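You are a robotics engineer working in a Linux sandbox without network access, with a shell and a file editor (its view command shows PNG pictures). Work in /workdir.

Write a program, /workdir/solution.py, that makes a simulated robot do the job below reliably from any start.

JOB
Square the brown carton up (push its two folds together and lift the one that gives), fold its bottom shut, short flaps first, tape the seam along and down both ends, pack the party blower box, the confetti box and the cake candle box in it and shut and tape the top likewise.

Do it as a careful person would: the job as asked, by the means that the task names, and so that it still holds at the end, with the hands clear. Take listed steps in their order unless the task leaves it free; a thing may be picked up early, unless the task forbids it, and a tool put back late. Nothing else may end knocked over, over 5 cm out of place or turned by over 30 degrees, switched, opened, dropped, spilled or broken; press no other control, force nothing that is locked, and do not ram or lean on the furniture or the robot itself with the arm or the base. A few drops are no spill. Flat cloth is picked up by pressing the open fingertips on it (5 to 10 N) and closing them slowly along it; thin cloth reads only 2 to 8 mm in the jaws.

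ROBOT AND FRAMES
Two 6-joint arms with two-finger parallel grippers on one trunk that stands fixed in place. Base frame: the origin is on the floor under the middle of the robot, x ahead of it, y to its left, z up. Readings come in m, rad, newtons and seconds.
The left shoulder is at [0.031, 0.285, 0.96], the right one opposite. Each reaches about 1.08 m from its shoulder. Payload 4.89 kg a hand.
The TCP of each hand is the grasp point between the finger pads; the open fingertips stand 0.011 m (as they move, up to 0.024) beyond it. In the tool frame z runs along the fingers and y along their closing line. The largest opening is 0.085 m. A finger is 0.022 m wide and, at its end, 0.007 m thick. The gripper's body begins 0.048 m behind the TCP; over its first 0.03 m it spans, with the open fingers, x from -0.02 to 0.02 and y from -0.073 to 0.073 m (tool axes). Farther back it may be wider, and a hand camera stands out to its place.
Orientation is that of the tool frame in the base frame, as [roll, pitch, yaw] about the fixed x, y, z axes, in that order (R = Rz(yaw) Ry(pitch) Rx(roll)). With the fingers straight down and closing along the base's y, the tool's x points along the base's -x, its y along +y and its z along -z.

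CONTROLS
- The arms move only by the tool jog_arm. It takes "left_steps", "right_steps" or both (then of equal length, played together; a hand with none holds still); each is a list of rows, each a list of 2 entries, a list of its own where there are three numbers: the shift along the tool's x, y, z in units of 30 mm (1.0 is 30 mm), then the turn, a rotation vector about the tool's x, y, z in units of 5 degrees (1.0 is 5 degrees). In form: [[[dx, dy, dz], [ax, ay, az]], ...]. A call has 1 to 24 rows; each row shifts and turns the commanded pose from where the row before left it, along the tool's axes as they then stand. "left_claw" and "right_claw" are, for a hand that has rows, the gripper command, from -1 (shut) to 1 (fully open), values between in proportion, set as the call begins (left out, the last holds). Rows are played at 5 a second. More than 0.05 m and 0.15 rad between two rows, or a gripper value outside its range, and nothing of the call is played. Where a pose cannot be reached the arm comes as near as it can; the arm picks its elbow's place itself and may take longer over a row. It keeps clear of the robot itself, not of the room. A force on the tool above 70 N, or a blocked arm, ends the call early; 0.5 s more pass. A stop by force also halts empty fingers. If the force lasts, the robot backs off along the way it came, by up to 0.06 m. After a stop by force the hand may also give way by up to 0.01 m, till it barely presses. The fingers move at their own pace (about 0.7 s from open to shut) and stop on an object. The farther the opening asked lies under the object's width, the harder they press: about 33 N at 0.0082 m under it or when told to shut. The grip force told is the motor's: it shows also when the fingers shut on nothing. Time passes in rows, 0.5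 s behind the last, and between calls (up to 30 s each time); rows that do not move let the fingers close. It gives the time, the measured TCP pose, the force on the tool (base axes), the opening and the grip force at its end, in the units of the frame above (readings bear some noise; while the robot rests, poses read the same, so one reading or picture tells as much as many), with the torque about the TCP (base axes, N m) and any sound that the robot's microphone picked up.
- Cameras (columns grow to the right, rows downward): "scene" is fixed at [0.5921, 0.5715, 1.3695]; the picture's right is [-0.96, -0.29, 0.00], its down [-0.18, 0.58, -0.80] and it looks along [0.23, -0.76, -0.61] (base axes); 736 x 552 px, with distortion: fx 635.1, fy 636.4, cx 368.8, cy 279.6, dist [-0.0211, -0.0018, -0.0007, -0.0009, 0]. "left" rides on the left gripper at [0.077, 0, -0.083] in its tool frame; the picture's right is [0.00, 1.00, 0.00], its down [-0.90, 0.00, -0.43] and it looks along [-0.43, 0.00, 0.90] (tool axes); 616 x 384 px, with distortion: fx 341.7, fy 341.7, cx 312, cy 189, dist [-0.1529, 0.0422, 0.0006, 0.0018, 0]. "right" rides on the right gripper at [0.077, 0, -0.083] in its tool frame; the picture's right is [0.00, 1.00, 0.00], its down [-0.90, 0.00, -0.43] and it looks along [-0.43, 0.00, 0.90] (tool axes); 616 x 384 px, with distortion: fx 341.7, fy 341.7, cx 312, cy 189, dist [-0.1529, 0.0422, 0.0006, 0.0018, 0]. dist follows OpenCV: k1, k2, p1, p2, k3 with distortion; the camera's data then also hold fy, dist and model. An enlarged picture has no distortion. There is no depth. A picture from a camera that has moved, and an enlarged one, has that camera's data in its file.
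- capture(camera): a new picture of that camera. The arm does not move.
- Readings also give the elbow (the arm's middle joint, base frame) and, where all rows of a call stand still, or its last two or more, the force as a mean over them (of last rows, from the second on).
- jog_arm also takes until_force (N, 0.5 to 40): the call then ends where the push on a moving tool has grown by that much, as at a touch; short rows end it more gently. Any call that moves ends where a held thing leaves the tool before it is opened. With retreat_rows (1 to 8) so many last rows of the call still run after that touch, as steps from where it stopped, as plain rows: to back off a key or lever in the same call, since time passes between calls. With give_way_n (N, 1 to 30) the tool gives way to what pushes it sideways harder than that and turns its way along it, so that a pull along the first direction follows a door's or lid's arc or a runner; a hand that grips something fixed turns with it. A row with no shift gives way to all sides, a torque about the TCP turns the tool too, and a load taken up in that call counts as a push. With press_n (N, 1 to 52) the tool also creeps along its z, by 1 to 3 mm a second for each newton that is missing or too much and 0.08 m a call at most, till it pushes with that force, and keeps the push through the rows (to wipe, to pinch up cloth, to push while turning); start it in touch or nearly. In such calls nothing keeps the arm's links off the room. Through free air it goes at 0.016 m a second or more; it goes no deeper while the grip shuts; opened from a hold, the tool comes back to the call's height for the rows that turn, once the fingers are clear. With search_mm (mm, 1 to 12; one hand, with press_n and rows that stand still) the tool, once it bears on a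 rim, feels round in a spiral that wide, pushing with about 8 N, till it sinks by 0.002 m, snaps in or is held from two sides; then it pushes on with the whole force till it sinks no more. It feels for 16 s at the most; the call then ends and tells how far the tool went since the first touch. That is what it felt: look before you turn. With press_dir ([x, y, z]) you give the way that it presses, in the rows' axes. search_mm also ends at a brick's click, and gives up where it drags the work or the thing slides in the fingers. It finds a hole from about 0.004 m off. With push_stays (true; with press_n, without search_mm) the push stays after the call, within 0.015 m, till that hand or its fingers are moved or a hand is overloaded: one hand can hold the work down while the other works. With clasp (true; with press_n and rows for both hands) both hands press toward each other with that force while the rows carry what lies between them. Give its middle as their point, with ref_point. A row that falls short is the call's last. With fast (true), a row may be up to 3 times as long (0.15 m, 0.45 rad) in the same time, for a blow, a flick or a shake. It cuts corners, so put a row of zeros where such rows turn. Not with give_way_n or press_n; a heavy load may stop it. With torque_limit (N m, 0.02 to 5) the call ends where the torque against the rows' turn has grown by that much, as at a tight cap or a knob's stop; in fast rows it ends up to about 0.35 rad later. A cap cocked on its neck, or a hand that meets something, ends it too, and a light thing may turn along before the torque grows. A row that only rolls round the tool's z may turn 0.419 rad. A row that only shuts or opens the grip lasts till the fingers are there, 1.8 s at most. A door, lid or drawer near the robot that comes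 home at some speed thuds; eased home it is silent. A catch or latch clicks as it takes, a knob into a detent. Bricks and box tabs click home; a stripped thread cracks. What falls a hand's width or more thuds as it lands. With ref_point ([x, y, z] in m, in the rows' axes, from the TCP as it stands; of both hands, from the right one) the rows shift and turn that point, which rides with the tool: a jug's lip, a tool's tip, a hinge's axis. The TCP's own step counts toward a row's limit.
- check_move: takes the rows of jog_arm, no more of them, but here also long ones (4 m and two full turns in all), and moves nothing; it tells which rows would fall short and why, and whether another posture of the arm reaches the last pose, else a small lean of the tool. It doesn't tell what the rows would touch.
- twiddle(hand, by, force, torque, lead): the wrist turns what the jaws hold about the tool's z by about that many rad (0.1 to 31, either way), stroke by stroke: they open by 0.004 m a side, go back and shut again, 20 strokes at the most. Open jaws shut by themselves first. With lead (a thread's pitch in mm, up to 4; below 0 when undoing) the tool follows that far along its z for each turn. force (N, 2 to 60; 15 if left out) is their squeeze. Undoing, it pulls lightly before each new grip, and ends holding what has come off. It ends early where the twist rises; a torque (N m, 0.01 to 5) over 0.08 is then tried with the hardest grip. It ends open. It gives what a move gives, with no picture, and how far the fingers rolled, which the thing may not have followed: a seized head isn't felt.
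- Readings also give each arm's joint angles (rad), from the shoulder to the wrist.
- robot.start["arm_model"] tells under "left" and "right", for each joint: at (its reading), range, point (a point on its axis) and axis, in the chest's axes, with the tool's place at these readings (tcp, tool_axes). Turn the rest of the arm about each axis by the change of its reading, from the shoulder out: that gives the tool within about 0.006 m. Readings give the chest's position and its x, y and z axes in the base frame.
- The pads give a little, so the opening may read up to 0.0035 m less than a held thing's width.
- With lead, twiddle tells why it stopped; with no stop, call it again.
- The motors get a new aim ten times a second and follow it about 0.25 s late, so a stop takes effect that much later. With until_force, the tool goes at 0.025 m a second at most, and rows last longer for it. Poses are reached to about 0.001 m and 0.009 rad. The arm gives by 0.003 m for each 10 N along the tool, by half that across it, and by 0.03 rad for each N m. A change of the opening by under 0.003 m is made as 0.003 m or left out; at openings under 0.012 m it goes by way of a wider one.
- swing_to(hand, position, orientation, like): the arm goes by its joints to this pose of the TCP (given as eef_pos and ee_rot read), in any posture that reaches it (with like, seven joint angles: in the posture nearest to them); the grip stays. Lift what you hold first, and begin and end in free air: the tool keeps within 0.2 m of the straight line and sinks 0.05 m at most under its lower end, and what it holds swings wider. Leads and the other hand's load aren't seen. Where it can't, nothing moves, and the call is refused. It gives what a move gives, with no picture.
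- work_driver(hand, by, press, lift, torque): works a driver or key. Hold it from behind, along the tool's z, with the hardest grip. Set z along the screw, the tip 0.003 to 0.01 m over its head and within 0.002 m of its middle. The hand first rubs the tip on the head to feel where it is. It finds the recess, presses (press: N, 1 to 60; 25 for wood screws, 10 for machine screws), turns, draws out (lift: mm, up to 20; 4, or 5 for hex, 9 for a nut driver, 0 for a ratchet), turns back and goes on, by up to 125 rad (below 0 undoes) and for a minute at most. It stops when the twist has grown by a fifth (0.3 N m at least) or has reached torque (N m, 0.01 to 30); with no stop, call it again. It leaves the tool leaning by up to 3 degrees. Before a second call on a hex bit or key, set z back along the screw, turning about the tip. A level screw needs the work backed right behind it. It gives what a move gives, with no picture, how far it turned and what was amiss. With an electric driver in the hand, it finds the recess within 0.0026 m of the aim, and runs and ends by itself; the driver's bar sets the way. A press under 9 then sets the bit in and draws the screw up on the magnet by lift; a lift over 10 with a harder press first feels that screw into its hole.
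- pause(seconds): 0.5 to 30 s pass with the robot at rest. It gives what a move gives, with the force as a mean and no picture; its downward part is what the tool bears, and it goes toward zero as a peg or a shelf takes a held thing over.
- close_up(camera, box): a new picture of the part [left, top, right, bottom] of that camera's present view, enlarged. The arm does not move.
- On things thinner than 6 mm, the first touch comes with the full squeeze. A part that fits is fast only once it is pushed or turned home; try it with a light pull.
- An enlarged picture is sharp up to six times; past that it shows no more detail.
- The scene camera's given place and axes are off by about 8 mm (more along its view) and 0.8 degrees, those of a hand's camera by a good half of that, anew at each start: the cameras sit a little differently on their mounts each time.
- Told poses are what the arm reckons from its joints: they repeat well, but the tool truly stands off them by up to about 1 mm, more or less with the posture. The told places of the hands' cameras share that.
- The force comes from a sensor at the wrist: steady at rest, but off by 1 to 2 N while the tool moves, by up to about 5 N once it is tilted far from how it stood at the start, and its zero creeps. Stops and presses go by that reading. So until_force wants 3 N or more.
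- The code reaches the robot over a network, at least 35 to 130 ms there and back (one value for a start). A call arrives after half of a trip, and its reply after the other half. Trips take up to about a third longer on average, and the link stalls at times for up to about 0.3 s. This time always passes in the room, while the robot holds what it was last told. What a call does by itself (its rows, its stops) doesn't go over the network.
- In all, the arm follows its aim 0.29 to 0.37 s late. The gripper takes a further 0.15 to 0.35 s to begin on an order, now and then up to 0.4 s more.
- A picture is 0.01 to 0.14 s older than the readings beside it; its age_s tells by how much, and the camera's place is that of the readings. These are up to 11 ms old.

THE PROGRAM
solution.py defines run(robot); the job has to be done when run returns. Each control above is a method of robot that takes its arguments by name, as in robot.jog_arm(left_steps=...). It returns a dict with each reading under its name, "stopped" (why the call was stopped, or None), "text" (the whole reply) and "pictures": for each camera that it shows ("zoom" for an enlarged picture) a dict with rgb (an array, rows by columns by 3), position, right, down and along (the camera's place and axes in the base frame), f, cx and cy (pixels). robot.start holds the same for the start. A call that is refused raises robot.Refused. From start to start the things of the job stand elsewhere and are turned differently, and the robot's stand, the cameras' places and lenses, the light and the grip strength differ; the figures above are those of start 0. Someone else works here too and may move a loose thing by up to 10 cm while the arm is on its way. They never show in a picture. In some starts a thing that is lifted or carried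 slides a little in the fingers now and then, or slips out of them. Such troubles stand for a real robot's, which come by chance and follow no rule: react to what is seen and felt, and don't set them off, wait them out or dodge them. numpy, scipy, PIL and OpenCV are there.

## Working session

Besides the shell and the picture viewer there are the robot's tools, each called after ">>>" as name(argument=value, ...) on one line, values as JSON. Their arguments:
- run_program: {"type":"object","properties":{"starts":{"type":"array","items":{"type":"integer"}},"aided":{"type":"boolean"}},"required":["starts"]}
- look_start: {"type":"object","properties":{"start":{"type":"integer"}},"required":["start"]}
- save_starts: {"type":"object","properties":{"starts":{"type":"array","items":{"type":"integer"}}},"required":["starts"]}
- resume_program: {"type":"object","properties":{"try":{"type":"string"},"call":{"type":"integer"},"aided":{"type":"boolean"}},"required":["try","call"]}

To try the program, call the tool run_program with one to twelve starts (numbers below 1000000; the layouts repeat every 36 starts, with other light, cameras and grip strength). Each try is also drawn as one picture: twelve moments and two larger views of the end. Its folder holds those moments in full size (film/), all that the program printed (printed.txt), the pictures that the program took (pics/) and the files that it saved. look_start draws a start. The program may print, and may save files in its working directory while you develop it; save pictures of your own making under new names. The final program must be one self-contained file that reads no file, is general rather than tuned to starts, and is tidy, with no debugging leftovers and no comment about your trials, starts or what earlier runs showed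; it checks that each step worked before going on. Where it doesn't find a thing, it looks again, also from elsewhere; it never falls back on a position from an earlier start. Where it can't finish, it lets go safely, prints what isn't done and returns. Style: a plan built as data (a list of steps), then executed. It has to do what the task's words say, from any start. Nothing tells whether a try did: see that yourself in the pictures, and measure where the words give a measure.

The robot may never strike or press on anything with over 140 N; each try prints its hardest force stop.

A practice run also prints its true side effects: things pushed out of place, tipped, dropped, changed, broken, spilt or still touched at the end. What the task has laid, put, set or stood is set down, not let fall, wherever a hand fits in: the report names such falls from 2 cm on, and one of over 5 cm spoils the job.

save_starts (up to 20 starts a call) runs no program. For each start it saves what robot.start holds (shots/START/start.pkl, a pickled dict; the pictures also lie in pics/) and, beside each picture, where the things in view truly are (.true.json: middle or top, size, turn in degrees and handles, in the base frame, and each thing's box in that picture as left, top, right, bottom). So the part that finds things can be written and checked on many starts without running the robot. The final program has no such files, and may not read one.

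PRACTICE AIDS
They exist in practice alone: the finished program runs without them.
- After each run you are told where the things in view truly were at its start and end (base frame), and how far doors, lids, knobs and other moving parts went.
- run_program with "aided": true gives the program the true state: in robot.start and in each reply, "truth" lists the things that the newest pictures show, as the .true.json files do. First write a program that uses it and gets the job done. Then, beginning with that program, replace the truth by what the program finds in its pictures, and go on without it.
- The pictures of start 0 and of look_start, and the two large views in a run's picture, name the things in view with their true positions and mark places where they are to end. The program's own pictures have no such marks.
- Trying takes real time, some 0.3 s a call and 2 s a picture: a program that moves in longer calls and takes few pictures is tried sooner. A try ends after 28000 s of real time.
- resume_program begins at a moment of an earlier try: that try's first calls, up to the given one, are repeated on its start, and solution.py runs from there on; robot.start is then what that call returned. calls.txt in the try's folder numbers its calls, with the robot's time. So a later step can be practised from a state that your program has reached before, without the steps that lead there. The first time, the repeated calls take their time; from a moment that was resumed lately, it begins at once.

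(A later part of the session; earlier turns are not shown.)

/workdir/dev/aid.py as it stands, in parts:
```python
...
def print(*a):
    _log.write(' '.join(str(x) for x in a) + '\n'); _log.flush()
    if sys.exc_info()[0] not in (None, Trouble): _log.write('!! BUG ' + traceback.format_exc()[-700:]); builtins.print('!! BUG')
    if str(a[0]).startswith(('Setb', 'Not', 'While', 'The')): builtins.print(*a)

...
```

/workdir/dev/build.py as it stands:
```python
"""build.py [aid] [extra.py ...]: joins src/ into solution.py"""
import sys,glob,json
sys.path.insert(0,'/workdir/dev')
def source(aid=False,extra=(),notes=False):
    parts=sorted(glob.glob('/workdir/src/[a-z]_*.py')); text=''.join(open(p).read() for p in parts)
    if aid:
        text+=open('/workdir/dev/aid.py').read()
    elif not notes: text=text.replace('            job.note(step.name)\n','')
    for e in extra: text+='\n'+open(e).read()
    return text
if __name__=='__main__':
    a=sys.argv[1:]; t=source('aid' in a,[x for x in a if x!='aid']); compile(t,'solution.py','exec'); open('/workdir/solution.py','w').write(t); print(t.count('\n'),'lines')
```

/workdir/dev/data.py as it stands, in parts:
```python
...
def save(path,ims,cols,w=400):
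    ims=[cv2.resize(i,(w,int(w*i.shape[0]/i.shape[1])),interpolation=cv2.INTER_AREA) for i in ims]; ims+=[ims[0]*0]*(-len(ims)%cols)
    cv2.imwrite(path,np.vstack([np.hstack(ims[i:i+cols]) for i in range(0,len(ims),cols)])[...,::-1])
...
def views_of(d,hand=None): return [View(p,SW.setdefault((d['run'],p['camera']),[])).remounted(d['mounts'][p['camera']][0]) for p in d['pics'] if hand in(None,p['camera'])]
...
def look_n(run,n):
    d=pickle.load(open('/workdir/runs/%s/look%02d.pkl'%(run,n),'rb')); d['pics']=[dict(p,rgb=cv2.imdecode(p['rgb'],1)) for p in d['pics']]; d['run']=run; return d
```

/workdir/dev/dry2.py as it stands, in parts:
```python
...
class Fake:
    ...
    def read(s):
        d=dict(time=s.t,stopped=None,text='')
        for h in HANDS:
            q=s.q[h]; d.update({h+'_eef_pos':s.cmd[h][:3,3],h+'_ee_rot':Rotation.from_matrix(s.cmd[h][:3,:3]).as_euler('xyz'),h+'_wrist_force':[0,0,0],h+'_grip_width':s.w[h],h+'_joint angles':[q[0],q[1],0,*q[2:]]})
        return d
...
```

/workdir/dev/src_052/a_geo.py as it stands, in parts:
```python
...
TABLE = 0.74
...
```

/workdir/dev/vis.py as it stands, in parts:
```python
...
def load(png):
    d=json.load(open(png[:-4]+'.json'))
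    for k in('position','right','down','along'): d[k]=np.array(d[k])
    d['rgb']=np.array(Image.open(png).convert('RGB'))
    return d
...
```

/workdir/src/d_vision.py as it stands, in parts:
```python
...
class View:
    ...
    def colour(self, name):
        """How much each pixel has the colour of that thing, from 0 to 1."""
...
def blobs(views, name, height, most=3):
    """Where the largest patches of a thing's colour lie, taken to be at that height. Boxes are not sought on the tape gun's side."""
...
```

```bash
cd /workdir && cat src/f_steps.py | tail -n +341; cat src/g_main.py
```

```text
    world = job.world
    for _ in range(3):
        if "gun" in world.held:
            job.put_down()
        ready_gun(job)
        far, angle = apart(world.gun @ shift(*GUN_MIDDLE), world.gun_home @ shift(*GUN_MIDDLE))
        if far < 0.02 and angle < 10:
            world.gun_home = None
            return
        take_gun(job)
    raise Trouble("the tape gun does not come to lie in its place")


def tape_seam(job):
    """Holds the long flaps shut with the left hand and tapes up one end, along the seam and down the other end."""
    if job.world.gun_home is not None:
        ready_gun(job)
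    arms, carton = job.arms, job.world.carton
    frame, top, end = carton.frame, carton.rim + CARD / 2, LONG / 2 + CARD / 2
    along, grip = frame[:3, 1], GUN_GRIP

    def astride(height, opening):
        return frame @ aim((0, 0.07, top + 0.007 + height), (0, -sin(40), -cos(40)), (0, 1, 0), fingertip(opening))

    def beside(height):
        return frame @ aim((0.06, -0.03, top + 0.006 + height), (-0.55, -0.7, -1), (1, 0, 0), fingertip(0))

    def gun(y, z, lean):
        axes = np.column_stack([(0, 0, -1), (0, -1, 0), (-1, 0, 0)])
        return frame @ pose_of((0, y, top + z), axes) @ turn(z=lean) @ grip

    def roller():
        """Where the roller is aimed, along the seam and over the top."""
        return apply(inverse(frame), (arms.aimed["right"] @ inverse(grip))[:3, 3])[1:] - (0, top)

    arms.travel("left", astride(0.11, 0.075), grip=0.075)
    free = {"left": arms.force("left")}
    arms.follow(step=0.012, left=astride(0.03, 0.075))
    arms.follow(step=0.005, grips={"left": 0.05}, left=astride(0.002, 0.05))
    arms.push(22, 0.03, zero=free, left=-UP)
    job.see_carton(replace(carton, flaps=(90.0,) * 4), keep_left=True)
    if apart(frame, job.world.carton.frame)[0] > 0.015:
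        raise Trouble("the carton has moved from under the hand")
    frame = job.world.carton.frame
    job.world.other_states = [replace(job.world.carton, flaps=carton.flaps)]
    job.see_gun()
    take_gun(job)

    arms.travel("right", gun(-end - 0.07, 0.07, 0))
    grip = job.grip_on_gun(7)
    arms.follow(step=0.02, right=[gun(-end - 0.045, -0.02, 0), gun(-end - ROLLER - 0.012, -TAPE_DOWN + 0.006, 0)], rest=1)
    arms.push(8, 0.045, give=0.002, right=along)
    arms.follow(step=0.006, right=gun(roller()[0], -0.009, 0))
    arms.follow(step=0.008, right=[gun(-end - ROLLER - 0.004, -0.009, 0), gun(-end - ROLLER, 0.018, 0)], rest=1)
    grip = job.grip_on_gun(14)
    arms.follow(step=0.008, right=gun(-end + 0.007, 0.018, 0), rest=1)
    arms.push(12, 0.03, right=-UP)
    pressed = roller()[1]
    arms.follow(step=0.008, right=gun(0.02, pressed, 0))

    arms.follow(left=[shift(*0.03 * along + 0.04 * UP) @ arms.aimed["left"], shift(*0.05 * frame[:3, 0]) @ beside(0.06)], grips={"left": 0})
    arms.follow(step=0.015, left=beside(0.006), rest=1)
    arms.push(22, 0.03, left=-UP)

    arms.follow(step=0.008, right=[gun(end - 0.007, pressed, 0), gun(end - 0.007, 0.018, 0)], rest=1)
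    grip = job.grip_on_gun(14)
    leaning = [gun(end - 0.007 + 0.025 * share, 0.018, 65 * share) for share in np.linspace(0, 1, 9)]
    arms.follow(step=0.01, right=leaning + [gun(end + ROLLER + 0.008, -0.011, 65)], rest=1)
    arms.push(8, 0.04, give=0.0007, right=-along)
    wall = roller()[0]
    arms.follow(step=0.006, right=gun(wall, -TAPE_DOWN, 65))
    arms.follow(swing=4, right=gun(wall, -TAPE_DOWN, 30), rest=1)
    arms.follow(step=0.015, right=[gun(end + 0.035, -TAPE_DOWN, 55), gun(end + 0.06, 0.06, 45)])
    arms.nudge(left=0.08 * UP + 0.04 * frame[:3, 0])
    arms.retire("left")


def check_tape(job):
    """Looks that the flaps stay shut and that the tape runs along the seam and down both ends."""
    views = job.see_carton(job.world.carton, *job.world.other_states)
    carton = job.world.carton
    if min(carton.flaps) < 80:
        raise Trouble("the flaps do not stay shut")
    for ends in ((("right", -125, 35), ("left", 90, 35)), (("left", 120, 45), ("right", -100, 45))):
        for hand, azimuth, elevation in ends:
            job.arms.retire(other_than(hand))
            end = apply(carton.frame, (0, np.sign(azimuth) * LONG / 2, carton.rim - 0.03))
            views += job.look(hand, end, carton.heading + azimuth, elevation, 0.29)
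        gaps = tape_gaps(views, carton)
        if not gaps:
            return
    raise Trouble("no tape shows on " + ", ".join(gaps))


# ---------------------------------------------------------------- turning over and packing

# Grips on a box as the hand's lean and its place along the box. Those for packing centre the hand and its camera over it.
PACKING_GRIP = ((0, -0.02), (11, 0.0), (21, 0.014))
ANY_GRIP = PACKING_GRIP + ((-12, -0.004), (-24, -0.008))


def tip_over(job):
    """Clasps the carton by its short walls and lays it down with the open end toward the robot."""
    arms, carton = job.arms, job.world.carton
    if carton.lying:
        return
    opening, along = 0.05, carton.frame[:3, 1]
    lying = carton.at(flat_pose(max(carton.x, 0.74), carton.y, TIP_HEADING), corner=180 - carton.corner, flaps=(0.0,) * 4, lying=True, sealed=True)

    def fingers(way, lean, pitch, back, tip):
        point = (0, way * (LONG / 2 + CARD / 2 + 0.011 * cos(lean) + back), 0)
        return aim(point, (cos(lean) * sin(pitch), -way * sin(lean), -cos(lean) * cos(pitch)), (0, way, 0), tip)

    def clasp(share, back=0.0, height=0.0):
        """The left hand's two fingertips turn the carton; the right hand's shut ones are its pivot."""
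        level = blend(carton.frame, lying.frame, share) @ shift(z=carton.middle + (lying.middle - carton.middle) * share + height)
        return {"left": level @ fingers(1, TIP_LEAN, TIP_PITCH - 90 * share, back, fingertip(opening) - 0.004),
                "right": level @ fingers(-1, 22, 30 - 30 * share, back, fingertip(0) - 0.004)}
    for hand, width in zip(HANDS, (opening, 0)):
        arms.travel(hand, clasp(0, 0.03, 0.07)[hand], grip=width)
    arms.approach(**sides([clasp(0, 0.03), clasp(0, 0.008)]))
    arms.push(9, 0.03, left=-along, right=along)
    squeeze = np.mean([(arms.aimed[hand] - clasp(0)[hand])[:3, 3] @ along * way for hand, way in zip(HANDS, (1, -1))])
    job.world.held.add("carton")
    job.world.other_states = [lying]
    way = [clasp(share, squeeze, 0.025 + 0.04 * sin(180 * share)) for share in np.linspace(0, 1, 13)]
    arms.follow(step=0.012, swing=4, **sides(way))
    arms.follow(step=0.006, rest=1, **clasp(1, squeeze))
    arms.follow(step=0.01, **clasp(1, 0.02))
    arms.follow(**clasp(1, 0.035, 0.09))
    job.world.held.discard("carton")
    job.see_carton(lying, carton)
    if not job.world.carton.lying:
        raise Trouble("the carton has not tipped over")


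def box_grips(name, pose, styles=ANY_GRIP):
    """The ways to take a box across its width."""
    box, _, width, height = as_it_lies(name, pose)
    return [box @ aim((end * ahead, 0, height / 2 - 0.016), (end * sin(lean), 0, -cos(lean)), (end, 0, 0), fingertip(width))
            for (lean, ahead), end in product(styles, (1, -1))]


def room_for_hand(grip, blocks, opening=0.08):
    """The least gap between these blocks and a hand that comes down to this grip."""
    hand = gripper_balls(opening)
    points = np.vstack([apply(shift(z=height) @ grip, hand[:, :3]) for height in (0, 0.05, 0.1)])
    return min((distance_to(block, points) - np.tile(hand[:, 3], 3)).min() for block in blocks)


def reach_to_spare(hand, grip):
    """A margin, much like a gap, that is above 0 where the arm gets down to this grip without being stretched out."""
    way = [shift(z=0.1) @ grip, grip]
    return 0.1 * (min(joints_for(hand, pose)[2] for pose in way) - 0.3) if reaches(hand, way) else 0.0


def best_grip(world, hand, name, box, styles=ANY_GRIP):
    """The grip on a box lying there with the most room and reach to spare, and that margin."""
    around = world.carton.plates() + world.boxes_besides(name)
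    best = (None, 0.0)
    for rank, grip in enumerate(box_grips(name, box, styles)):
        margin = min(reach_to_spare(hand, grip), 0.012 - 0.0003 * rank)
        if margin > best[1]:
            best = max(best, (grip, min(margin, room_for_hand(grip, around) - 0.003)), key=lambda found: found[1])
    return best


def pick_box(job, hand, name, grip):
    """Takes the box with about that grip and lifts it. Returns its pose in the tool frame."""
    arms, world = job.arms, job.world
    height = 0.1 + 0.12 * world.in_carton(world.boxes[name])
    arms.travel(hand, shift(z=height) @ grip, grip=0.08)
    job.see_box(hand, name)
    box = world.boxes[name]
    grip = min(box_grips(name, box), key=lambda other: apart(grip, other)[1])
    _, length, width, _ = as_it_lies(name, box)
    arms.follow(step=0.02, **{hand: shift(z=height - 0.05) @ grip})
    arms.approach(6, **{hand: grip})
    arms.take(hand, width - 0.004, width - 0.0033, width + 0.004, "the " + name)
    world.held.add(name)
    in_hand = inverse(grip) @ box
    arms.load[hand] = balls(apply(in_hand, (0.025 - length / 2, 0, 0.005)), apply(in_hand, (length / 2 - 0.025, 0, 0.005)), 0.027, 3)
    job.put_down = lambda: set_box_down(job, hand, name, in_hand, box, height)
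    arms.follow(step=0.02, **{hand: shift(z=height) @ grip})
    return in_hand


def set_box_down(job, hand, name, in_hand, place, height, most_slide=np.inf):
    arms = job.arms
    arms.travel(hand, shift(z=height) @ place @ inverse(in_hand))
    slide = box_slide(job.view(hand), name, arms.pose(hand), in_hand)
    if abs(slide) > most_slide:
        raise Trouble(f"the {name} sits askew in the fingers")
    grip = place @ shift(-slide * (abs(slide) > 0.004)) @ inverse(in_hand)
    job.world.boxes[name] = place
    arms.follow(**{hand: shift(z=height) @ grip})
    arms.approach(8, **{hand: shift(z=0.02) @ grip})
    arms.follow(step=0.003, until=4, **{hand: shift(z=-0.005) @ grip})
    arms.release(hand, arms.opening(hand) + 0.017)
    job.world.held.discard(name)
    arms.follow(step=0.02, **{hand: shift(z=height) @ grip})


def relay_place(world, hand, name, in_hand, roll):
    """A free place on the table or the board where this hand can set the box, rolled by that much, and the right hand can take it."""
    half, board, others = np.array(BOXES[name]) / 2, Block(world.board, np.array(BOARD) / 2), world.boxes_besides(name)
    around = others + world.carton.plates()
    rolled = shift(z=half[1] * sin(roll) + half[2] * (cos(roll) - 1)) @ turn(x=roll)

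    def margins(box, on_board):
        """What that place has to spare, the quickest to reckon first."""
        yield 0.2 * world.inside_table(footprint(box))
        for other in others + [board] * (not on_board):
            yield gap_between(box, other) - 0.01
        grip = box.pose @ rolled @ inverse(in_hand)
        yield reach_to_spare(hand, grip)
        yield room_for_hand(grip, around) - 0.003
        yield best_grip(world, "right", name, box.pose, PACKING_GRIP)[1]
    most, best = 0.0, None
    for spacing, angle in ((0.025, 30), (0.012, 15)):
        for x, y, heading in product(np.arange(world.edge + 0.25, world.edge, -spacing), np.arange(-0.125, 0.25, spacing), range(0, 360, angle)):
            box = Block(flat_pose(x, y, heading, TABLE + half[2]), half)
            on_board = np.all(np.abs(apply(inverse(world.board), corners_of(box)))[:, :2] < board.half[:2])
            box = Block(shift(z=BOARD[2] * on_board) @ box.pose, half)
            if all(margin > most for margin in margins(box, on_board)):
                most, best = min(margins(box, on_board)), box.pose @ rolled
        if best is not None:
            return best
    raise Trouble(f"there is no place to set the {name} down")


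def rake_way(world, name):
    """A hand, its pose with the fingertips on the box, and the pull that brings the box best toward where it can be taken."""
    box, others, plates = world.boxes[name], world.boxes_besides(name), world.carton.plates()
    top, inside, floor = box[:3, 3] + UP * as_it_lies(name, box)[3] / 2, world.in_carton(box), world.floor_under(box)
    goal = world.carton.frame[:2, 3] if inside else (world.edge + 0.13, 0.1)
    fences = others + plates[::3] + [Block(world.board, np.array(BOARD) / 2)] * int(floor == 0)

    def gap(pull):
        block = box_block(name, shift(*pull) @ box)
        return min([0.005, world.inside_table(footprint(block))] + [gap_between(block, fence) for fence in fences])

    def worth(pull):
        end = shift(*pull) @ box
        return max(best_grip(world, hand, name, end)[1] for hand in HANDS) - 0.02 * np.linalg.norm(end[:2, 3] - goal) - 0.02 * np.linalg.norm(pull)
    pulls = [far * np.array([cos(way), sin(way), 0]) for way, far in product(range(0, 360, 20), (0.02, 0.04, 0.065, 0.09))]
    pulls = [pull for pull in pulls if all(gap(share * pull) >= gap(0 * pull) - 0.001 for share in (0.3, 0.6, 1))
             and (inside or world.floor_under(shift(*pull + 0.012 * unit(pull)) @ box) == floor)]
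    for pull, lean, way, hand in product(sorted(pulls, key=worth, reverse=True), (20, 0, 40), range(0, 360, 30), HANDS):
        away = np.array([cos(way), sin(way), 0])
        touch = aim(top, away * sin(lean) - UP * cos(lean), -away, fingertip(0) + 0.004)
        if all(reach_to_spare(hand, pose) > 0.01 and room_for_hand(pose, others + plates, 0.0) > 0.003 for pose in (touch, shift(*pull) @ touch)):
            return hand, touch, pull
    raise Trouble(f"no hand gets at the {name}")


def rake(job, name):
    """Draws a box along with a fingertip on its top."""
    arms, height = job.arms, 0.1 + 0.12 * job.world.in_carton(job.world.boxes[name])
    hand, touch, pull = rake_way(job.world, name)
    arms.retire(other_than(hand))
    arms.travel(hand, shift(z=height) @ touch, grip=0)
    arms.follow(**{hand: shift(z=height - 0.05) @ touch})
    arms.approach(6, **{hand: shift(z=0.012) @ touch})
    arms.push(4, 0.03, **{hand: -UP})
    arms.nudge(step=0.008, **{hand: pull})
    arms.nudge(**{hand: height * UP})
    job.survey()


def lies_packed(world, name):
    """Whether the box lies flat on the stack in the middle of the carton, where the short flaps swing clear of it."""
    box = inverse(world.carton.frame) @ world.boxes[name]
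    return box[2, 2] > 0.7 and abs(box[0, 3]) < 0.022 and abs(box[1, 3]) + abs(box[1, 0]) * BOXES[name][0] / 2 < 0.012


def pack(job, name):
    """Sets a box on the stack in the carton. Where the right hand cannot take it as it lies, it is first laid ready for it."""
    arms, world = job.arms, job.world
    for _ in range(8):
        if lies_packed(world, name):
            world.packed.append(name)
            del world.boxes[name]
            job.see_carton(world.carton)
            return
        grips = [(hand, styles, best_grip(world, hand, name, world.boxes[name], styles)[0])
                 for hand, styles in (("right", PACKING_GRIP), ("left", ANY_GRIP), ("right", ANY_GRIP))]
        hand, styles, grip = next((way for way in grips if way[2] is not None), grips[0])
        if grip is None:
            rake(job, name)
            continue
        arms.retire(other_than(hand))
        in_hand = pick_box(job, hand, name, grip)
        if world.boxes[name][2, 2] < 0.7:
            set_box_down(job, hand, name, in_hand, relay_place(world, hand, name, in_hand, 45), 0.1)
            job.survey()
        elif styles == ANY_GRIP:
            set_box_down(job, hand, name, in_hand, relay_place(world, hand, name, in_hand, 0), 0.1)
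        else:
            place = world.carton.frame @ shift(z=world.stack + BOXES[name][2] / 2) @ turn(z=180 * (in_hand[0, 0] > 0))
            set_box_down(job, hand, name, in_hand, place, 0.205 - world.stack, most_slide=0.012)
            job.see_box(hand, name)
    raise Trouble(f"the {name} does not come to lie in the carton")


def let_go(job):
    """Sets down what the hands still hold and takes them away."""
    arms, world = job.arms, job.world
    arms.forget_aims()
    if "carton" in world.held and arms.holding:
        arms.follow(step=0.003, until=4, right=shift(z=-0.04) @ arms.aimed["right"])
        arms.release("right", 0.05)
    if not arms.holding:
        world.held.clear()
    for hand in HANDS:
        arms.back_off(hand)
    for hand in list(arms.holding):
        arms.retire(other_than(hand))
        job.put_down()
    arms.retire(*HANDS)


# ---------------------------------------------------------------- the plan

# After a setback the robot lets go, looks at everything afresh and goes on from so many steps back.
Step = namedtuple("Step", "name act back", defaults=[0])
MOST_SETBACKS = 8


def shutting(end):
    return [Step(f"fold the {end}'s short flaps", fold_short_flaps),
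            Step(f"fold the {end}'s long flaps", fold_long_flaps),
            Step(f"tape the {end}", tape_seam),
            Step(f"put the tape gun back after the {end}", put_gun_back),
            Step(f"check the {end}'s tape", check_tape, back=2)]


PLAN = [
    Step("lay the flat carton ready", lay_ready),
    Step("square the carton up", square_up, back=1),
    Step("stand it up, bottom on top", stand_up),
    Step("make it stay square", true_up, back=1),
    *shutting("bottom"),
    Step("tip the carton on its side", tip_over),
    Step("stand it on its bottom", stand_up),
    Step("spread the long flaps", spread_long_flaps),
    *(Step("pack the " + name, partial(pack, name=name)) for name in BOXES),
    *shutting("top"),
    Step("take the hands away", lambda job: job.arms.retire(*HANDS)),
]


def make_safe(job):
    """Returns whether the hands could be emptied and taken away."""
    for _ in range(3):
        try:
            let_go(job)
            return True
        except Exception as trouble:
            print(f"While letting go: {trouble}.")
    return False


def run(robot):
    job, number, setbacks, unsure = Job(robot), 0, Counter(), True
    while number < len(PLAN):
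        step = PLAN[number]
        try:
            if unsure:
                job.survey()
            job.note(step.name)
            step.act(job)
            number, unsure = number + 1, False
        except Exception as trouble:
            print(f"Setback while trying to {step.name}: {trouble}.")
            setbacks[step.name] += 1
            if not make_safe(job) or setbacks[step.name] > MOST_SETBACKS:
                print("Not done: " + "; ".join(rest.name for rest in PLAN[number:]) + ".")
                return
            number, unsure = number - step.back, True
    print("The carton is packed and taped.")
```

```bash
cd /workdir && cat dev/reboxes.py dev/revis.py dev/data.py; ls runs | tail -30
```

```text
"""reboxes.py [old]: the boxes in saved surveys and close looks"""
exec(open('/workdir/dev/data.py').read())
def one(run):
    true=[]; false=[]; close=[]; bad=[]; first=True
    for d in looks(run):
        if 'after' not in d: continue
        V=views_of(d); T=d['truth']
        if d['kind']=='survey' and len(V)>=7 and (first or 'pack' in d['step']):
            first=False
            for n in BOXES:
                if n not in T or n in d['before']['packed']: continue
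                fits=[]; old=globals()['find_resting']; globals()['find_resting']=lambda *a:(fits.append(old(*a)),fits[-1])[1]
                best=search(V[:7],n,box_rests(n,BOARD[2])[:1]); globals()['find_resting']=old
                e=np.linalg.norm(best.thing[:2,3]-T[n]['centre'][:2])
                if e>0.012: bad.append((d['file'],n,round(e,3)))
                true.append((best.match,best.score,e)); false+=[(f.match,f.score,*f.thing[:2,3]) for f in fits if np.linalg.norm(f.thing[:2,3]-T[n]['centre'][:2])>0.05]
        if d['kind']=='box' and d['args'][1] in T:
            n=d['args'][1]; last=d['before']['boxes'][n]; t=true_pose(T[n])
            if np.linalg.norm(t[:2,3]-last[:2,3])>0.02: continue
            f=find_resting(V,n,box_rests(n,last[2,3]-TABLE-BOXES[n][2]/2),[place_of(last)]); D=inverse(t)@f.thing
            close.append((f.match,1000*abs(D[0,3]),1000*abs(D[1,3]),abs(wrap(heading_of(D),180)),f.thing[2,2]))
    return run[-13:],np.array(true).reshape(-1,3),np.array(false or [(0,0,0,0)]),np.array(close).reshape(-1,5),bad
if __name__=='__main__':
    from multiprocessing import Pool
    with Pool(2) as P: R=P.map(one,sorted(glob.glob('/workdir/runs/'+sys.argv[1])),1)
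    t,f,c=(np.vstack([r[k] for r in R]) for k in(1,2,3))
    print('true match',np.sort(t[:,0])[:6],'score',np.sort(t[:,1])[:4],'err mean/max',t[:,2].mean(),t[:,2].max()); print('false match',np.sort(f[:,0])[-6:],'score',np.sort(f[:,1])[-4:])
    print('close match',np.sort(c[:,0])[:6],'mean',c[:,1:4].mean(0),'max',c[:,1:4].max(0),'side',(c[:,4]<.7).sum(),len(c)); print([b for r in R for b in r[4]])
    print(np.round(f[f[:,0]>0.08],2).tolist())
"""revis.py RUNGLOB [kinds]: replays the saved looks through the present vision code"""
exec(open('/workdir/dev/data.py').read())
from types import SimpleNamespace
def world_at(s):
    w=World(); vars(w).update({k:copy(v) for k,v in s.items()}); w.carton=w.carton and Carton(**w.carton); w.other_states=[Carton(**c) for c in w.other_states]; return w
def cerr(c,T):
    t=true_carton(T,c)
    return None if t is None else np.r_[1000*np.linalg.norm(c.frame[:2,3]-t.frame[:2,3]),abs(c.heading-t.heading),abs(c.corner-t.corner),np.abs(np.subtract(c.flaps,t.flaps))]
def one(run):
    out=[]; shares=[]; wrong=[]; errs=[]; matches=[]
    import builtins; globals()['print']=lambda *a:None
    for d in looks(run):
        V=views_of(d); tag=d['file'][-10:-4]+' '+d['step'][:22]
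        if d['kind'] not in KINDS: continue
        j=Job.__new__(Job); j.world=world_at(d['before']); j.mounts={h:Mount(*m) for h,m in d['mounts'].items()}
        if d['kind']=='carton':
            R=[v for v,p in zip(V,d['pics'])][:2]; F=[find_carton(R,Carton(**a),j.mounts['right'],()) for a in d['args']]; c,_,s=max(F,key=lambda f:f[2]); shares.append(s); e=cerr(c,d['truth'])
            wrong+=sorted(f[2] for f in F)[:-1] if len(F)>1 and F[0][0].flaps!=F[1][0].flaps and 'stand' not in tag else []
            if e is not None: errs.append(e)
            if s<0.65 or e is not None and (e>[5,2,3,8,15,8,15]).any(): out.append('   %s share %.2f err %s'%(tag,s,e if e is None else e.round()))
        if d['kind']=='survey' and len(V)>=7:
            fits=[]; old=globals()['find_resting']; globals()['find_resting']=lambda v,n,*a:(fits.append((n,old(v,n,*a))),fits[-1][1])[1]
            miss=j.find_things([v for v,p in zip(V,d['pics'][:7]) if p['camera']=='left'],[v for v,p in zip(V,d['pics'][:7]) if p['camera']=='right']); globals()['find_resting']=old
            matches+=[f.match for n,f in fits]; w=j.world; T=d['truth']; bad=[]
            if not miss:
                e=cerr(w.carton,T)
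                if e is not None and (e>[5,2,3,8,15,8,15]).any(): bad.append(('carton',e.round()))
                for n,b in [*w.boxes.items(),('red tape gun',w.gun@shift(-0.1415,0.05))]:
                    if n in T and np.linalg.norm(b[:2,3]-T[n]['centre'][:2])>0.012: bad.append((n[:8],np.round(1000*(b[:3,3]-T[n]['centre'])),T[n]['tilt']))
            if miss or bad or min(f.match for n,f in fits)<0.35: out.append('   %s miss %s %s matches %s'%(tag,miss,bad,[(n[:4],round(f.match,2)) for n,f in fits if f.match<0.35]))
    return '\n'.join(['%s share min %.2f med %.2f wrong max %.2f maxerr %s match min %.2f'%(run[-13:],min(shares or [0]),np.median(shares or [0]),max(wrong or [0]),np.max(errs or [[0]],0).round(),min(matches or [0]))]+out)
if __name__=='__main__':
    KINDS=sys.argv[2:] or ('carton','survey')
    from multiprocessing import Pool
    import builtins
    with Pool(2) as P:
        for l in P.imap(one,sorted(glob.glob('/workdir/runs/'+sys.argv[1]))): builtins.print(l,flush=True)
"""loading of saved looks"""
import sys,glob,pickle,os,json,time
sys.path.insert(0,'/workdir/dev')
from build import source
exec(compile(source(),'solution','exec'))
A=open('/workdir/dev/aid.py').read(); exec(A[A.index('def true_carton'):A.index('RESUME = None')])
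np.set_printoptions(precision=3,suppress=True,linewidth=200)
def looks(run,kind=None):
    for f in sorted(glob.glob(run+'/look*.pkl')):
        d=pickle.load(open(f,'rb'))
        if kind and d['kind'] not in kind: continue
        d['pics']=[dict(p,rgb=cv2.imdecode(p['rgb'],1)) for p in d['pics']]; d['file']=f[len('/workdir/runs/'):]; d['run']=run
        for k in('state','guess'):
            if isinstance(d.get(k),dict): d[k]=Carton(**d[k])
        yield d
RUNS=sorted(glob.glob('/workdir/runs/050_*')+['/workdir/runs/049_start15','/workdir/runs/049_start9','/workdir/runs/044_start4','/workdir/runs/044_start34','/workdir/runs/044_start29','/workdir/runs/044_start7'])
def save(path,ims,cols,w=400):
    ims=[cv2.resize(i,(w,int(w*i.shape[0]/i.shape[1])),interpolation=cv2.INTER_AREA) for i in ims]; ims+=[ims[0]*0]*(-len(ims)%cols)
    cv2.imwrite(path,np.vstack([np.hstack(ims[i:i+cols]) for i in range(0,len(ims),cols)])[...,::-1])
SW={}
def views_of(d,hand=None): return [View(p,SW.setdefault((d['run'],p['camera']),[])).remounted(d['mounts'][p['camera']][0]) for p in d['pics'] if hand in(None,p['camera'])]
def drawn(v,solids,base=None,c=(0,255,255)):
    im=np.uint8(np.clip(v.rgb if base is None else base,0,255)).copy()
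    for s in solids: cv2.polylines(im,[cv2.convexHull(np.int32(np.clip(v.pixels(s),-3000,3000)*8))],True,c,1,cv2.LINE_AA,3)
    return im
def look_n(run,n):
    d=pickle.load(open('/workdir/runs/%s/look%02d.pkl'%(run,n),'rb')); d['pics']=[dict(p,rgb=cv2.imdecode(p['rgb'],1)) for p in d['pics']]; d['run']=run; return d
051_start65
051_start95
052_start1008
052_start1009
052_start1010
052_start1011
052_start1013
052_start1014
052_start1016
052_start1018
052_start1019
052_start1020
052_start1023
052_start1031
053_start1013
054_start1031
055_start1020
056_start1020
057_start1022
057_start1024
057_start1025
057_start1026
057_start1027
057_start1028
057_start1029
057_start1030
057_start1033
057_start1034
057_start1035
057_start1036
```

```bash
cd /workdir && export OMP_NUM_THREADS=1 OPENBLAS_NUM_THREADS=1 && cat > /tmp/a.py <<'EOF'
exec(open('/workdir/dev/data.py').read())
d=look_n('057_start1025',0); V=views_of(d); print(d['kind'],len(V),[p['camera'] for p in d['pics']])
ims=[]
for v in V[:7]:
    ims.append(np.uint8(np.clip(v.rgb,0,255)))
for v in V[:3]:
    ims.append(np.uint8(np.dstack([v.colour('cake candle box')*255,v.colour('board')*255,v.colour('table')*128])))
save('/workdir/v/t.png',ims,3,520)
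for n,t in d['truth'].items(): print(n,np.round(t['centre'],3),t.get('turn'))
for v in V[:7]: print(blobs([v],'cake candle box',TABLE+0.03))
EOF
python3 /tmp/a.py; python3 - <<'EOF'
import glob,json,numpy as np
rows=[]
for f in sorted(glob.glob('/workdir/shots/*/pics/000_scene.true.json')+glob.glob('/workdir/shots/*/*scene.true.json')):
    T=json.load(open(f))
    rows.append((f,T))
print(len(rows)); print(json.dumps(rows[0][1])[:1500])
EOF
```

```text
36
{"time_s": 0.0, "things": [{"name": "brown carton", "centre": [0.791, -0.219, 0.742], "size": [0.22, 0.101, 0.004], "yaw": -100.0, "tilt": 0, "foot_top_z": [0.74, 0.743], "box": [332, 261, 436, 322]}, {"name": "party blower box", "centre": [0.815, 0.095, 0.768], "size": [0.12, 0.05, 0.035], "yaw": -176.0, "tilt": 0, "foot_top_z": [0.751, 0.786], "box": [251, 366, 361, 433]}, {"name": "brown carton inside", "top": [0.747, -0.211, 0.818], "size": [0.208, 0.138], "yaw": -100.0}, {"name": "confetti box", "centre": [0.825, 0.0, 0.767], "size": [0.08, 0.052, 0.032], "yaw": -172.0, "tilt": 0, "foot_top_z": [0.751, 0.783], "box": [291, 322, 360, 371]}, {"name": "cake candle box", "centre": [0.805, 0.189, 0.763], "size": [0.09, 0.045, 0.024], "yaw": -176.0, "tilt": 0, "foot_top_z": [0.751, 0.775], "box": [236, 437, 329, 499]}, {"name": "brown carton back bottom flap", "centre": [0.677, -0.351, 0.751], "handles": [[0.642, -0.381, 0.751]], "moves": "turns", "axis": [-0.18, -0.98, 0.0], "pivot": [0.715, -0.358, 0.751], "now": 0.0, "shut_open": [90.0, 0.0], "box": [436, 199, 520, 274]}, {"name": "brown carton back wall", "centre": [0.765, -0.367, 0.751], "moves": "turns", "axis": [-0.98, 0.18, 0.0], "pivot": [0.745, -0.475, 0.749], "now": 178.0, "shut_open": [90.0, 0.0], "box": [377, 185, 481, 261]}, {"name": "brown carton front bottom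 flap", "centre": [0.704, -0.204, 0.742], "handles": [[0.681, -0.163, 0.742]], "moves": "turns", "axis": [0.18, 0.98, 0.0], "pivot": [0.741, -0.21, 0.742], Traceback (most recent call last):
  File "/tmp/a.py", line 2, in <module>
    d=look_n('057_start1025',0); V=views_of(d); print(d['kind'],len(V),[p['camera'] for p in d['pics']])
  File "<string>", line 27, in look_n
FileNotFoundError: [Errno 2] No such file or directory: '/workdir/runs/057_start1025/look00.pkl'
```

View /workdir/v/t.png

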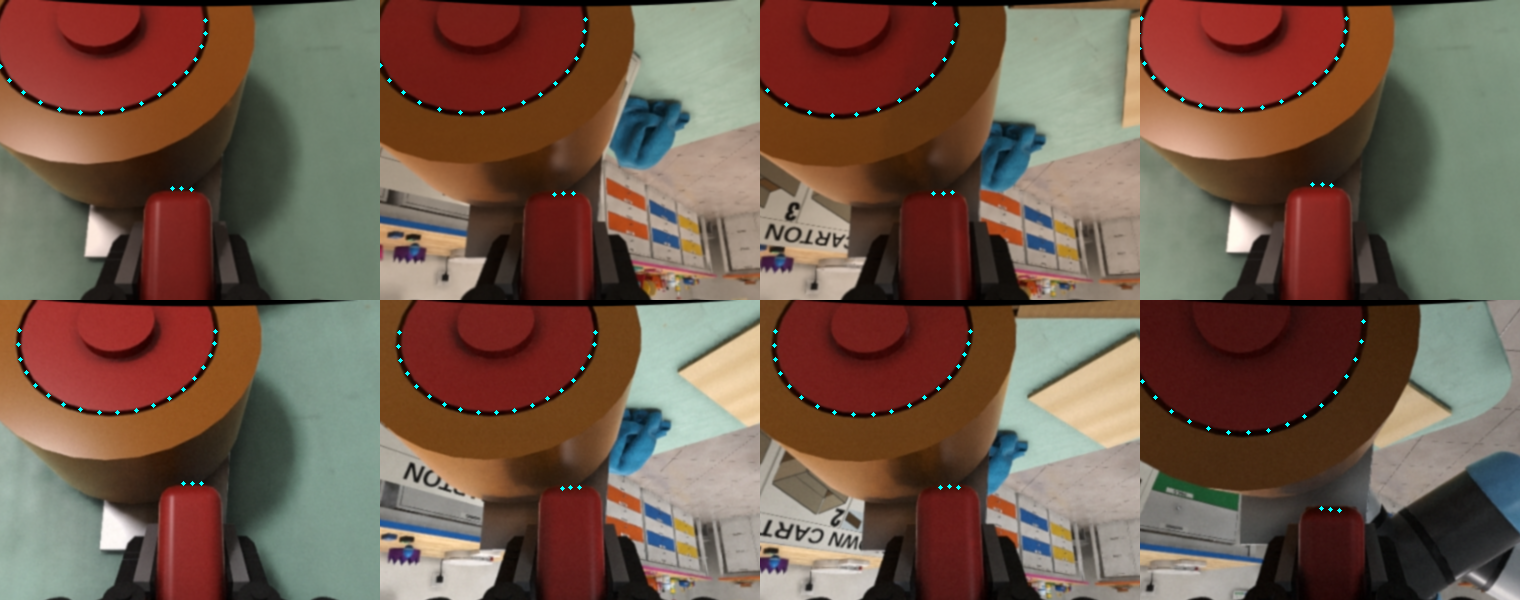

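```bash
cd /workdir && export OMP_NUM_THREADS=1 OPENBLAS_NUM_THREADS=1 && ls runs/057_start1025 | head -20; sed -i "s/look_n('057_start1025',0)/look_n('057_start1025',1)/" /tmp/a.py; python3 /tmp/a.py
```

```text
calls.txt
film
film.png
log.txt
look01.pkl
look02.pkl
look03.pkl
look04.pkl
look05.pkl
look06.pkl
look07.pkl
look08.pkl
look09.pkl
look10.pkl
look11.pkl
look12.pkl
look13.pkl
look14.pkl
look15.pkl
look16.pkl
survey 7 ['left', 'left', 'left', 'right', 'right', 'right', 'right']
brown carton [ 0.816 -0.034  0.742] None
party blower box [0.802 0.274 0.768] NoneTraceback (most recent call last):
  File "/tmp/a.py", line 9, in <module>
    for n,t in d['truth'].items(): print(n,np.round(t['centre'],3),t.get('turn'))
                                                    ~^^^^^^^^^^
KeyError: 'centre'
```

View /workdir/v/t.png

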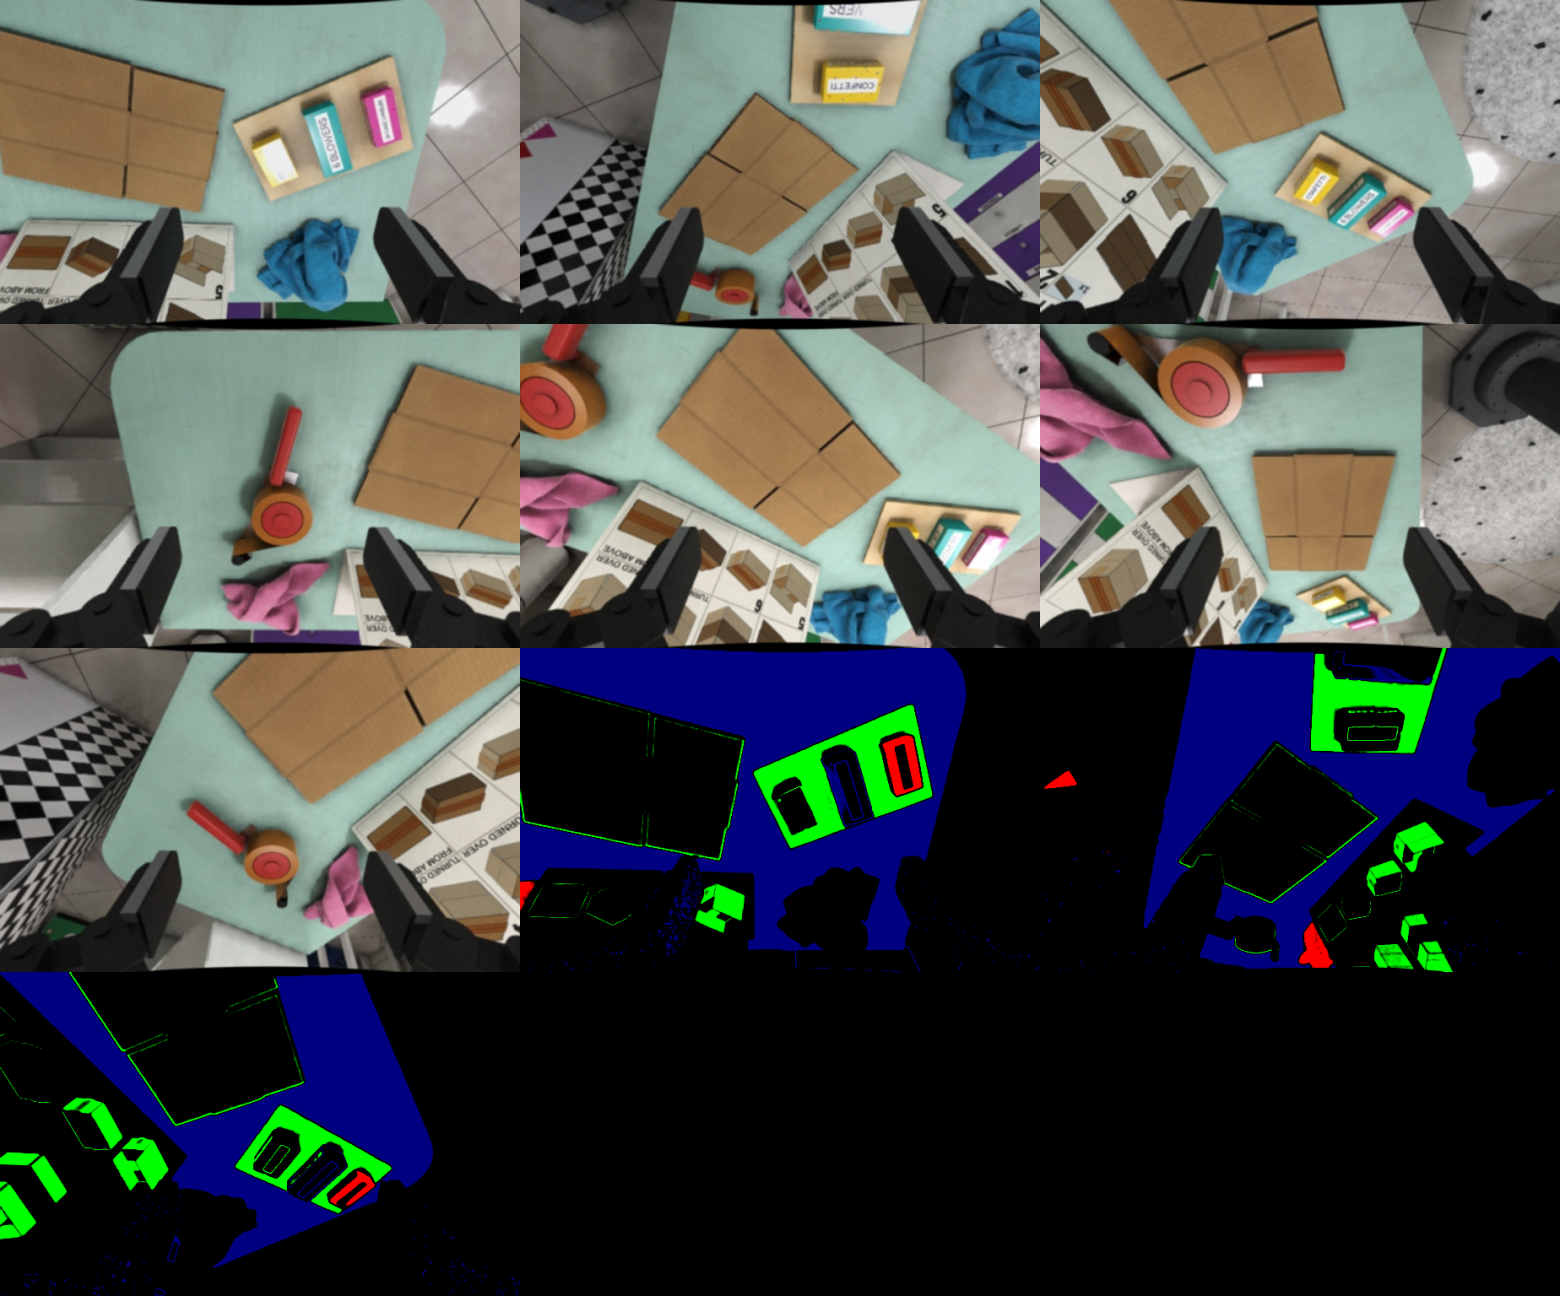

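```bash
cd /workdir && export OMP_NUM_THREADS=1 OPENBLAS_NUM_THREADS=1 && cat dev/ed.py && cat dev/aid.py | sed -n 1,200p
```

```text
def edit(p,*pairs):
    s=open(p).read()
    for a,b in pairs:
        assert s.count(a)==1,(p,a,s.count(a)); s=s.replace(a,b)
    open(p,'w').write(s)
def between(p,a,b,new):
    s=open(p).read(); i=s.index(a); j=s.index(b,i) if b else len(s); open(p,'w').write(s[:i]+new+s[j:])


# ================================================================ dev only: logging against the truth
import builtins, pickle, time, sys, traceback
np.set_printoptions(precision=1, suppress=True, linewidth=200)
_log = open('log.txt', 'w')
def print(*a):
    _log.write(' '.join(str(x) for x in a) + '\n'); _log.flush()
    if sys.exc_info()[0] not in (None, Trouble): _log.write('!! BUG ' + traceback.format_exc()[-700:]); builtins.print('!! BUG')
    if str(a[0]).startswith(('Setb', 'Not', 'While', 'The')): builtins.print(*a)

def true_carton(T, guess):
    """Carton state from the truth's walls and hinges."""
    end = 'top' if guess.sealed else 'bottom'
    names = ('back', 'left', 'front', 'right') if guess.sealed else ('front', 'left', 'back', 'right')
    corner = guess.corner
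    for w in ('left', 'right', 'back'):
        t = T.get('brown carton %s wall' % w)
        if t:
            corner = 180 - t['now'] if (w == 'back') != guess.sealed else t['now']; break
    flaps = tuple(T.get('brown carton %s %s flap' % (n, end), {}).get('now', g) for n, g in zip(names, guess.flaps))
    c = replace(guess, corner=corner, flaps=flaps)
    mids = [(-c.half_depth, c.skew), (0, LONG / 2), (c.half_depth, -c.skew), (0, -LONG / 2)]
    A, B = [], []
    for k, n in enumerate(names):
        t = T.get('brown carton' if n == 'front' else 'brown carton %s wall' % n)
        if t: A.append((*mids[k], 0)); B.append(t['centre'])
        for e in ('top', 'bottom'):
            t = T.get('brown carton %s %s flap' % (n, e))
            if t: A.append((*mids[k], (0.051 - 0.004 * (k % 2)) * (1 if e == end else -1))); B.append(t['pivot'])
    if len(A) < 3: return None
    r = least_squares(lambda p: (apply(replace(c, x=p[0], y=p[1], heading=p[2]).body, A) - B).ravel(), [c.x, c.y, c.heading])
    e = r.fun.reshape(-1, 3)
    if np.abs(e).max() > 0.005: print('  !! truth residual max', np.abs(e).max(0), 'mean', e.mean(0), 'tilt', T.get('brown carton', {}).get('tilt'))
    return replace(c, x=r.x[0], y=r.x[1], heading=r.x[2])

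def show(c): return '(%.4f %.4f) h%.1f c%.0f f%s' % (c.x, c.y, c.heading, c.corner, ' '.join('%.0f' % f for f in c.flaps))
def true_gun(t): return flat_pose(*t['centre'][:2], t['yaw'], TABLE + GUN_HEIGHT) @ shift(0.1415, -0.05)
def true_pose(t): return flat_pose(*t['centre'][:2], t['yaw'], t['centre'][2])

RESUME = None
class Counted:
    def __init__(s, robot):
        s.robot = robot; s.Refused = robot.Refused; s.start = robot.start; s.calls = 0; s.pics = []; s.T = {}
        if RESUME: s.calls = RESUME['calls']; s.start = dict(s.pause(seconds=0.5), pictures={})
    def __getattr__(s, name):
        def call(**k):
            s.calls += 1
            r = getattr(s.robot, name)(**k)
            if name == 'jog_arm' and (r['stopped'] and 'as much as' not in r['stopped'] and '(left hand): the held' not in r['stopped'] or 'short' in r['text']): print('   !! call', s.calls, r['stopped'], '|', *[l for l in r['text'].split('\n') if 'short' in l][:1])
            if name == 'check_move' and 'short' in r['text']: print('   check', s.calls, r['text'][:100])
            if name == 'capture':
                s.T.update({t['name']: t for t in r.get('truth', [])}); p = r['pictures'][k['camera']]
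                s.pics.append(dict(p, camera=k['camera'], rgb=cv2.imencode('.png', p['rgb'])[1]))
            return r
        return call
def perr(a, t, per=180):
    if t is None: return 'no truth'
    d = inverse(true_gun(t) if 'gun' in t['name'] else true_pose(t)) @ a
    return np.r_[1000 * d[:3, 3], wrap(heading_of(d), per)], 'tilt %s up %.1f' % (t['tilt'], a[2, 2]) if t['tilt'] or a[2, 2] < 0.9 else ''
def plain(v): return vars(v) if isinstance(v, Carton) else [plain(x) for x in v] if isinstance(v, list) else v
def logged(kind):
    def deco(f):
        def g(s, *a, **k):
            R = s.robot; R.pics = []; R.T = {}; before = {n: plain(copy(v)) for n, v in vars(s.world).items()}; mounts = {h: tuple(m) for h, m in s.mounts.items()}
            try: return f(s, *a, **k)
            finally:
                s.n += 1
                pickle.dump(dict(kind=kind, step=s.step, args=[plain(x) for x in a], pics=R.pics, truth=dict(R.T), before=before, mounts=mounts, gauge=s.gauge, after={n: plain(v) for n, v in vars(s.world).items()}, arms={k: v for k, v in s.arms.reading.items() if k.startswith(HANDS)}), open('look%02d.pkl' % s.n, 'wb'))
        return g
    return deco
class Job(Job):
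    def __init__(s, robot):
        super().__init__(Counted(robot)); s.n = 0; s.step = ''
        if RESUME:
            import base64
            d = pickle.loads(base64.b64decode(RESUME['state'])); w = d['world']; w['carton'] = Carton(**w['carton']); w['other_states'] = [Carton(**c) for c in w.get('other_states', [])]
            vars(s.world).update(w); s.n = d['job']['n']; s.mounts = {h: Mount(*m) for h, m in d['job'].get('mounts', s.mounts).items()}
            s.world.packed = d['job'].get('packed', s.world.packed); del PLAN[:[p.name for p in PLAN].index(RESUME['step'])]; s.skip = RESUME.get('skip', True)
    def note(s, text):
        s.step = text
        pickle.dump(dict(calls=s.robot.calls, step=text, world={n: plain(v) for n, v in vars(s.world).items()}, job=dict(n=s.n, mounts={h: tuple(m) for h, m in s.mounts.items()})), open('state%03d.pkl' % s.robot.calls, 'wb'))
        print('#', text, 't=%.0f call %d' % (s.arms.reading['time'], s.robot.calls))
    def note_carton(s, views, states, starts=()):
        global _shares; _shares = []
        ok = super().note_carton(views, states, starts); c = s.world.carton; t = c and true_carton(s.robot.T, c)
        print('  carton', c and show(c), 'L' * bool(c and c.lying), 'shares', ' '.join('%.2f' % x for x in _shares), 'moved', c and np.round(1000 * apply(inverse(states[0].frame), c.frame[:3, 3])[:2]), *(['err', np.r_[1000 * apply(inverse(t.frame), c.frame[:3, 3])[:2], c.heading - t.heading, c.corner - t.corner, np.subtract(c.flaps, t.flaps)].round()] if t else []))
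        return ok
    @logged('survey')
    def survey(s):
        if getattr(s, 'skip', False): s.skip = False; return
        super().survey(); w = s.world; T = s.robot.T
        print('  survey edge %.3f' % w.edge, 'gun', *perr(w.gun, T.get('red tape gun'), 360), *[x for n, b in w.boxes.items() for x in (n[:5], *perr(b, T.get(n)))])
    @logged('carton')
    def see_carton(s, *a, **k): return super().see_carton(*a, **k)
    @logged('gun')
    def see_gun(s): super().see_gun(); print('  gun', *perr(s.world.gun, s.robot.T.get('red tape gun'), 360), 'match %.2f' % _fit.match)
    @logged('box')
    def see_box(s, hand, name):
        super().see_box(hand, name); b = inverse(s.world.carton.frame) @ s.world.boxes[name]
        print('  box', hand, name, *perr(s.world.boxes[name], s.robot.T.get(name)), 'match %.2f' % _fit.match, *(['in carton', np.r_[1000 * b[:2, 3], wrap(heading_of(b), 180)]] if s.world.in_carton(s.world.boxes[name]) else []))
    @logged('gauge')
    def gauge_gun(s): super().gauge_gun(); print('  gauge front %.1f' % (1000 * (s.gauge[-1] - HANDLE_FRONT)))
    @logged('held')
    def grip_on_gun(s, m): return super().grip_on_gun(m)
def spy(name, after):
    f = globals()[name]
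    def g(*a, **k): r = f(*a, **k); after(r, *a); return r
    globals()[name] = g
_shares = []
spy('find_carton', lambda r, *a: _shares.append(r[2]))
spy('find_resting', lambda r, v, name, *a: (globals().update(_fit=r), r.match < 0.3 and print('   low match', name, '%.2f' % r.match)))
spy('box_slide', lambda r, *a: print('   slide %.1f' % (1000 * r)))
spy('tape_gaps', lambda r, *a: r and print('   gaps', r))
spy('slid_gun', lambda r, *a: print('   gun slid', 1000 * (GUN_GRIP @ r[0])[:3, 3], '%.1f deg miss %.2f' % (turn_between(np.eye(4), GUN_GRIP @ r[0])[1], 1000 * r[1])))
_take = Arms.take
def _t(s, hand, *a):
    _take(s, hand, *a); print('   take', a[-1], s.opening(hand), s.reading[hand + '_gripper_force'], s.force(hand))
Arms.take = _t
```

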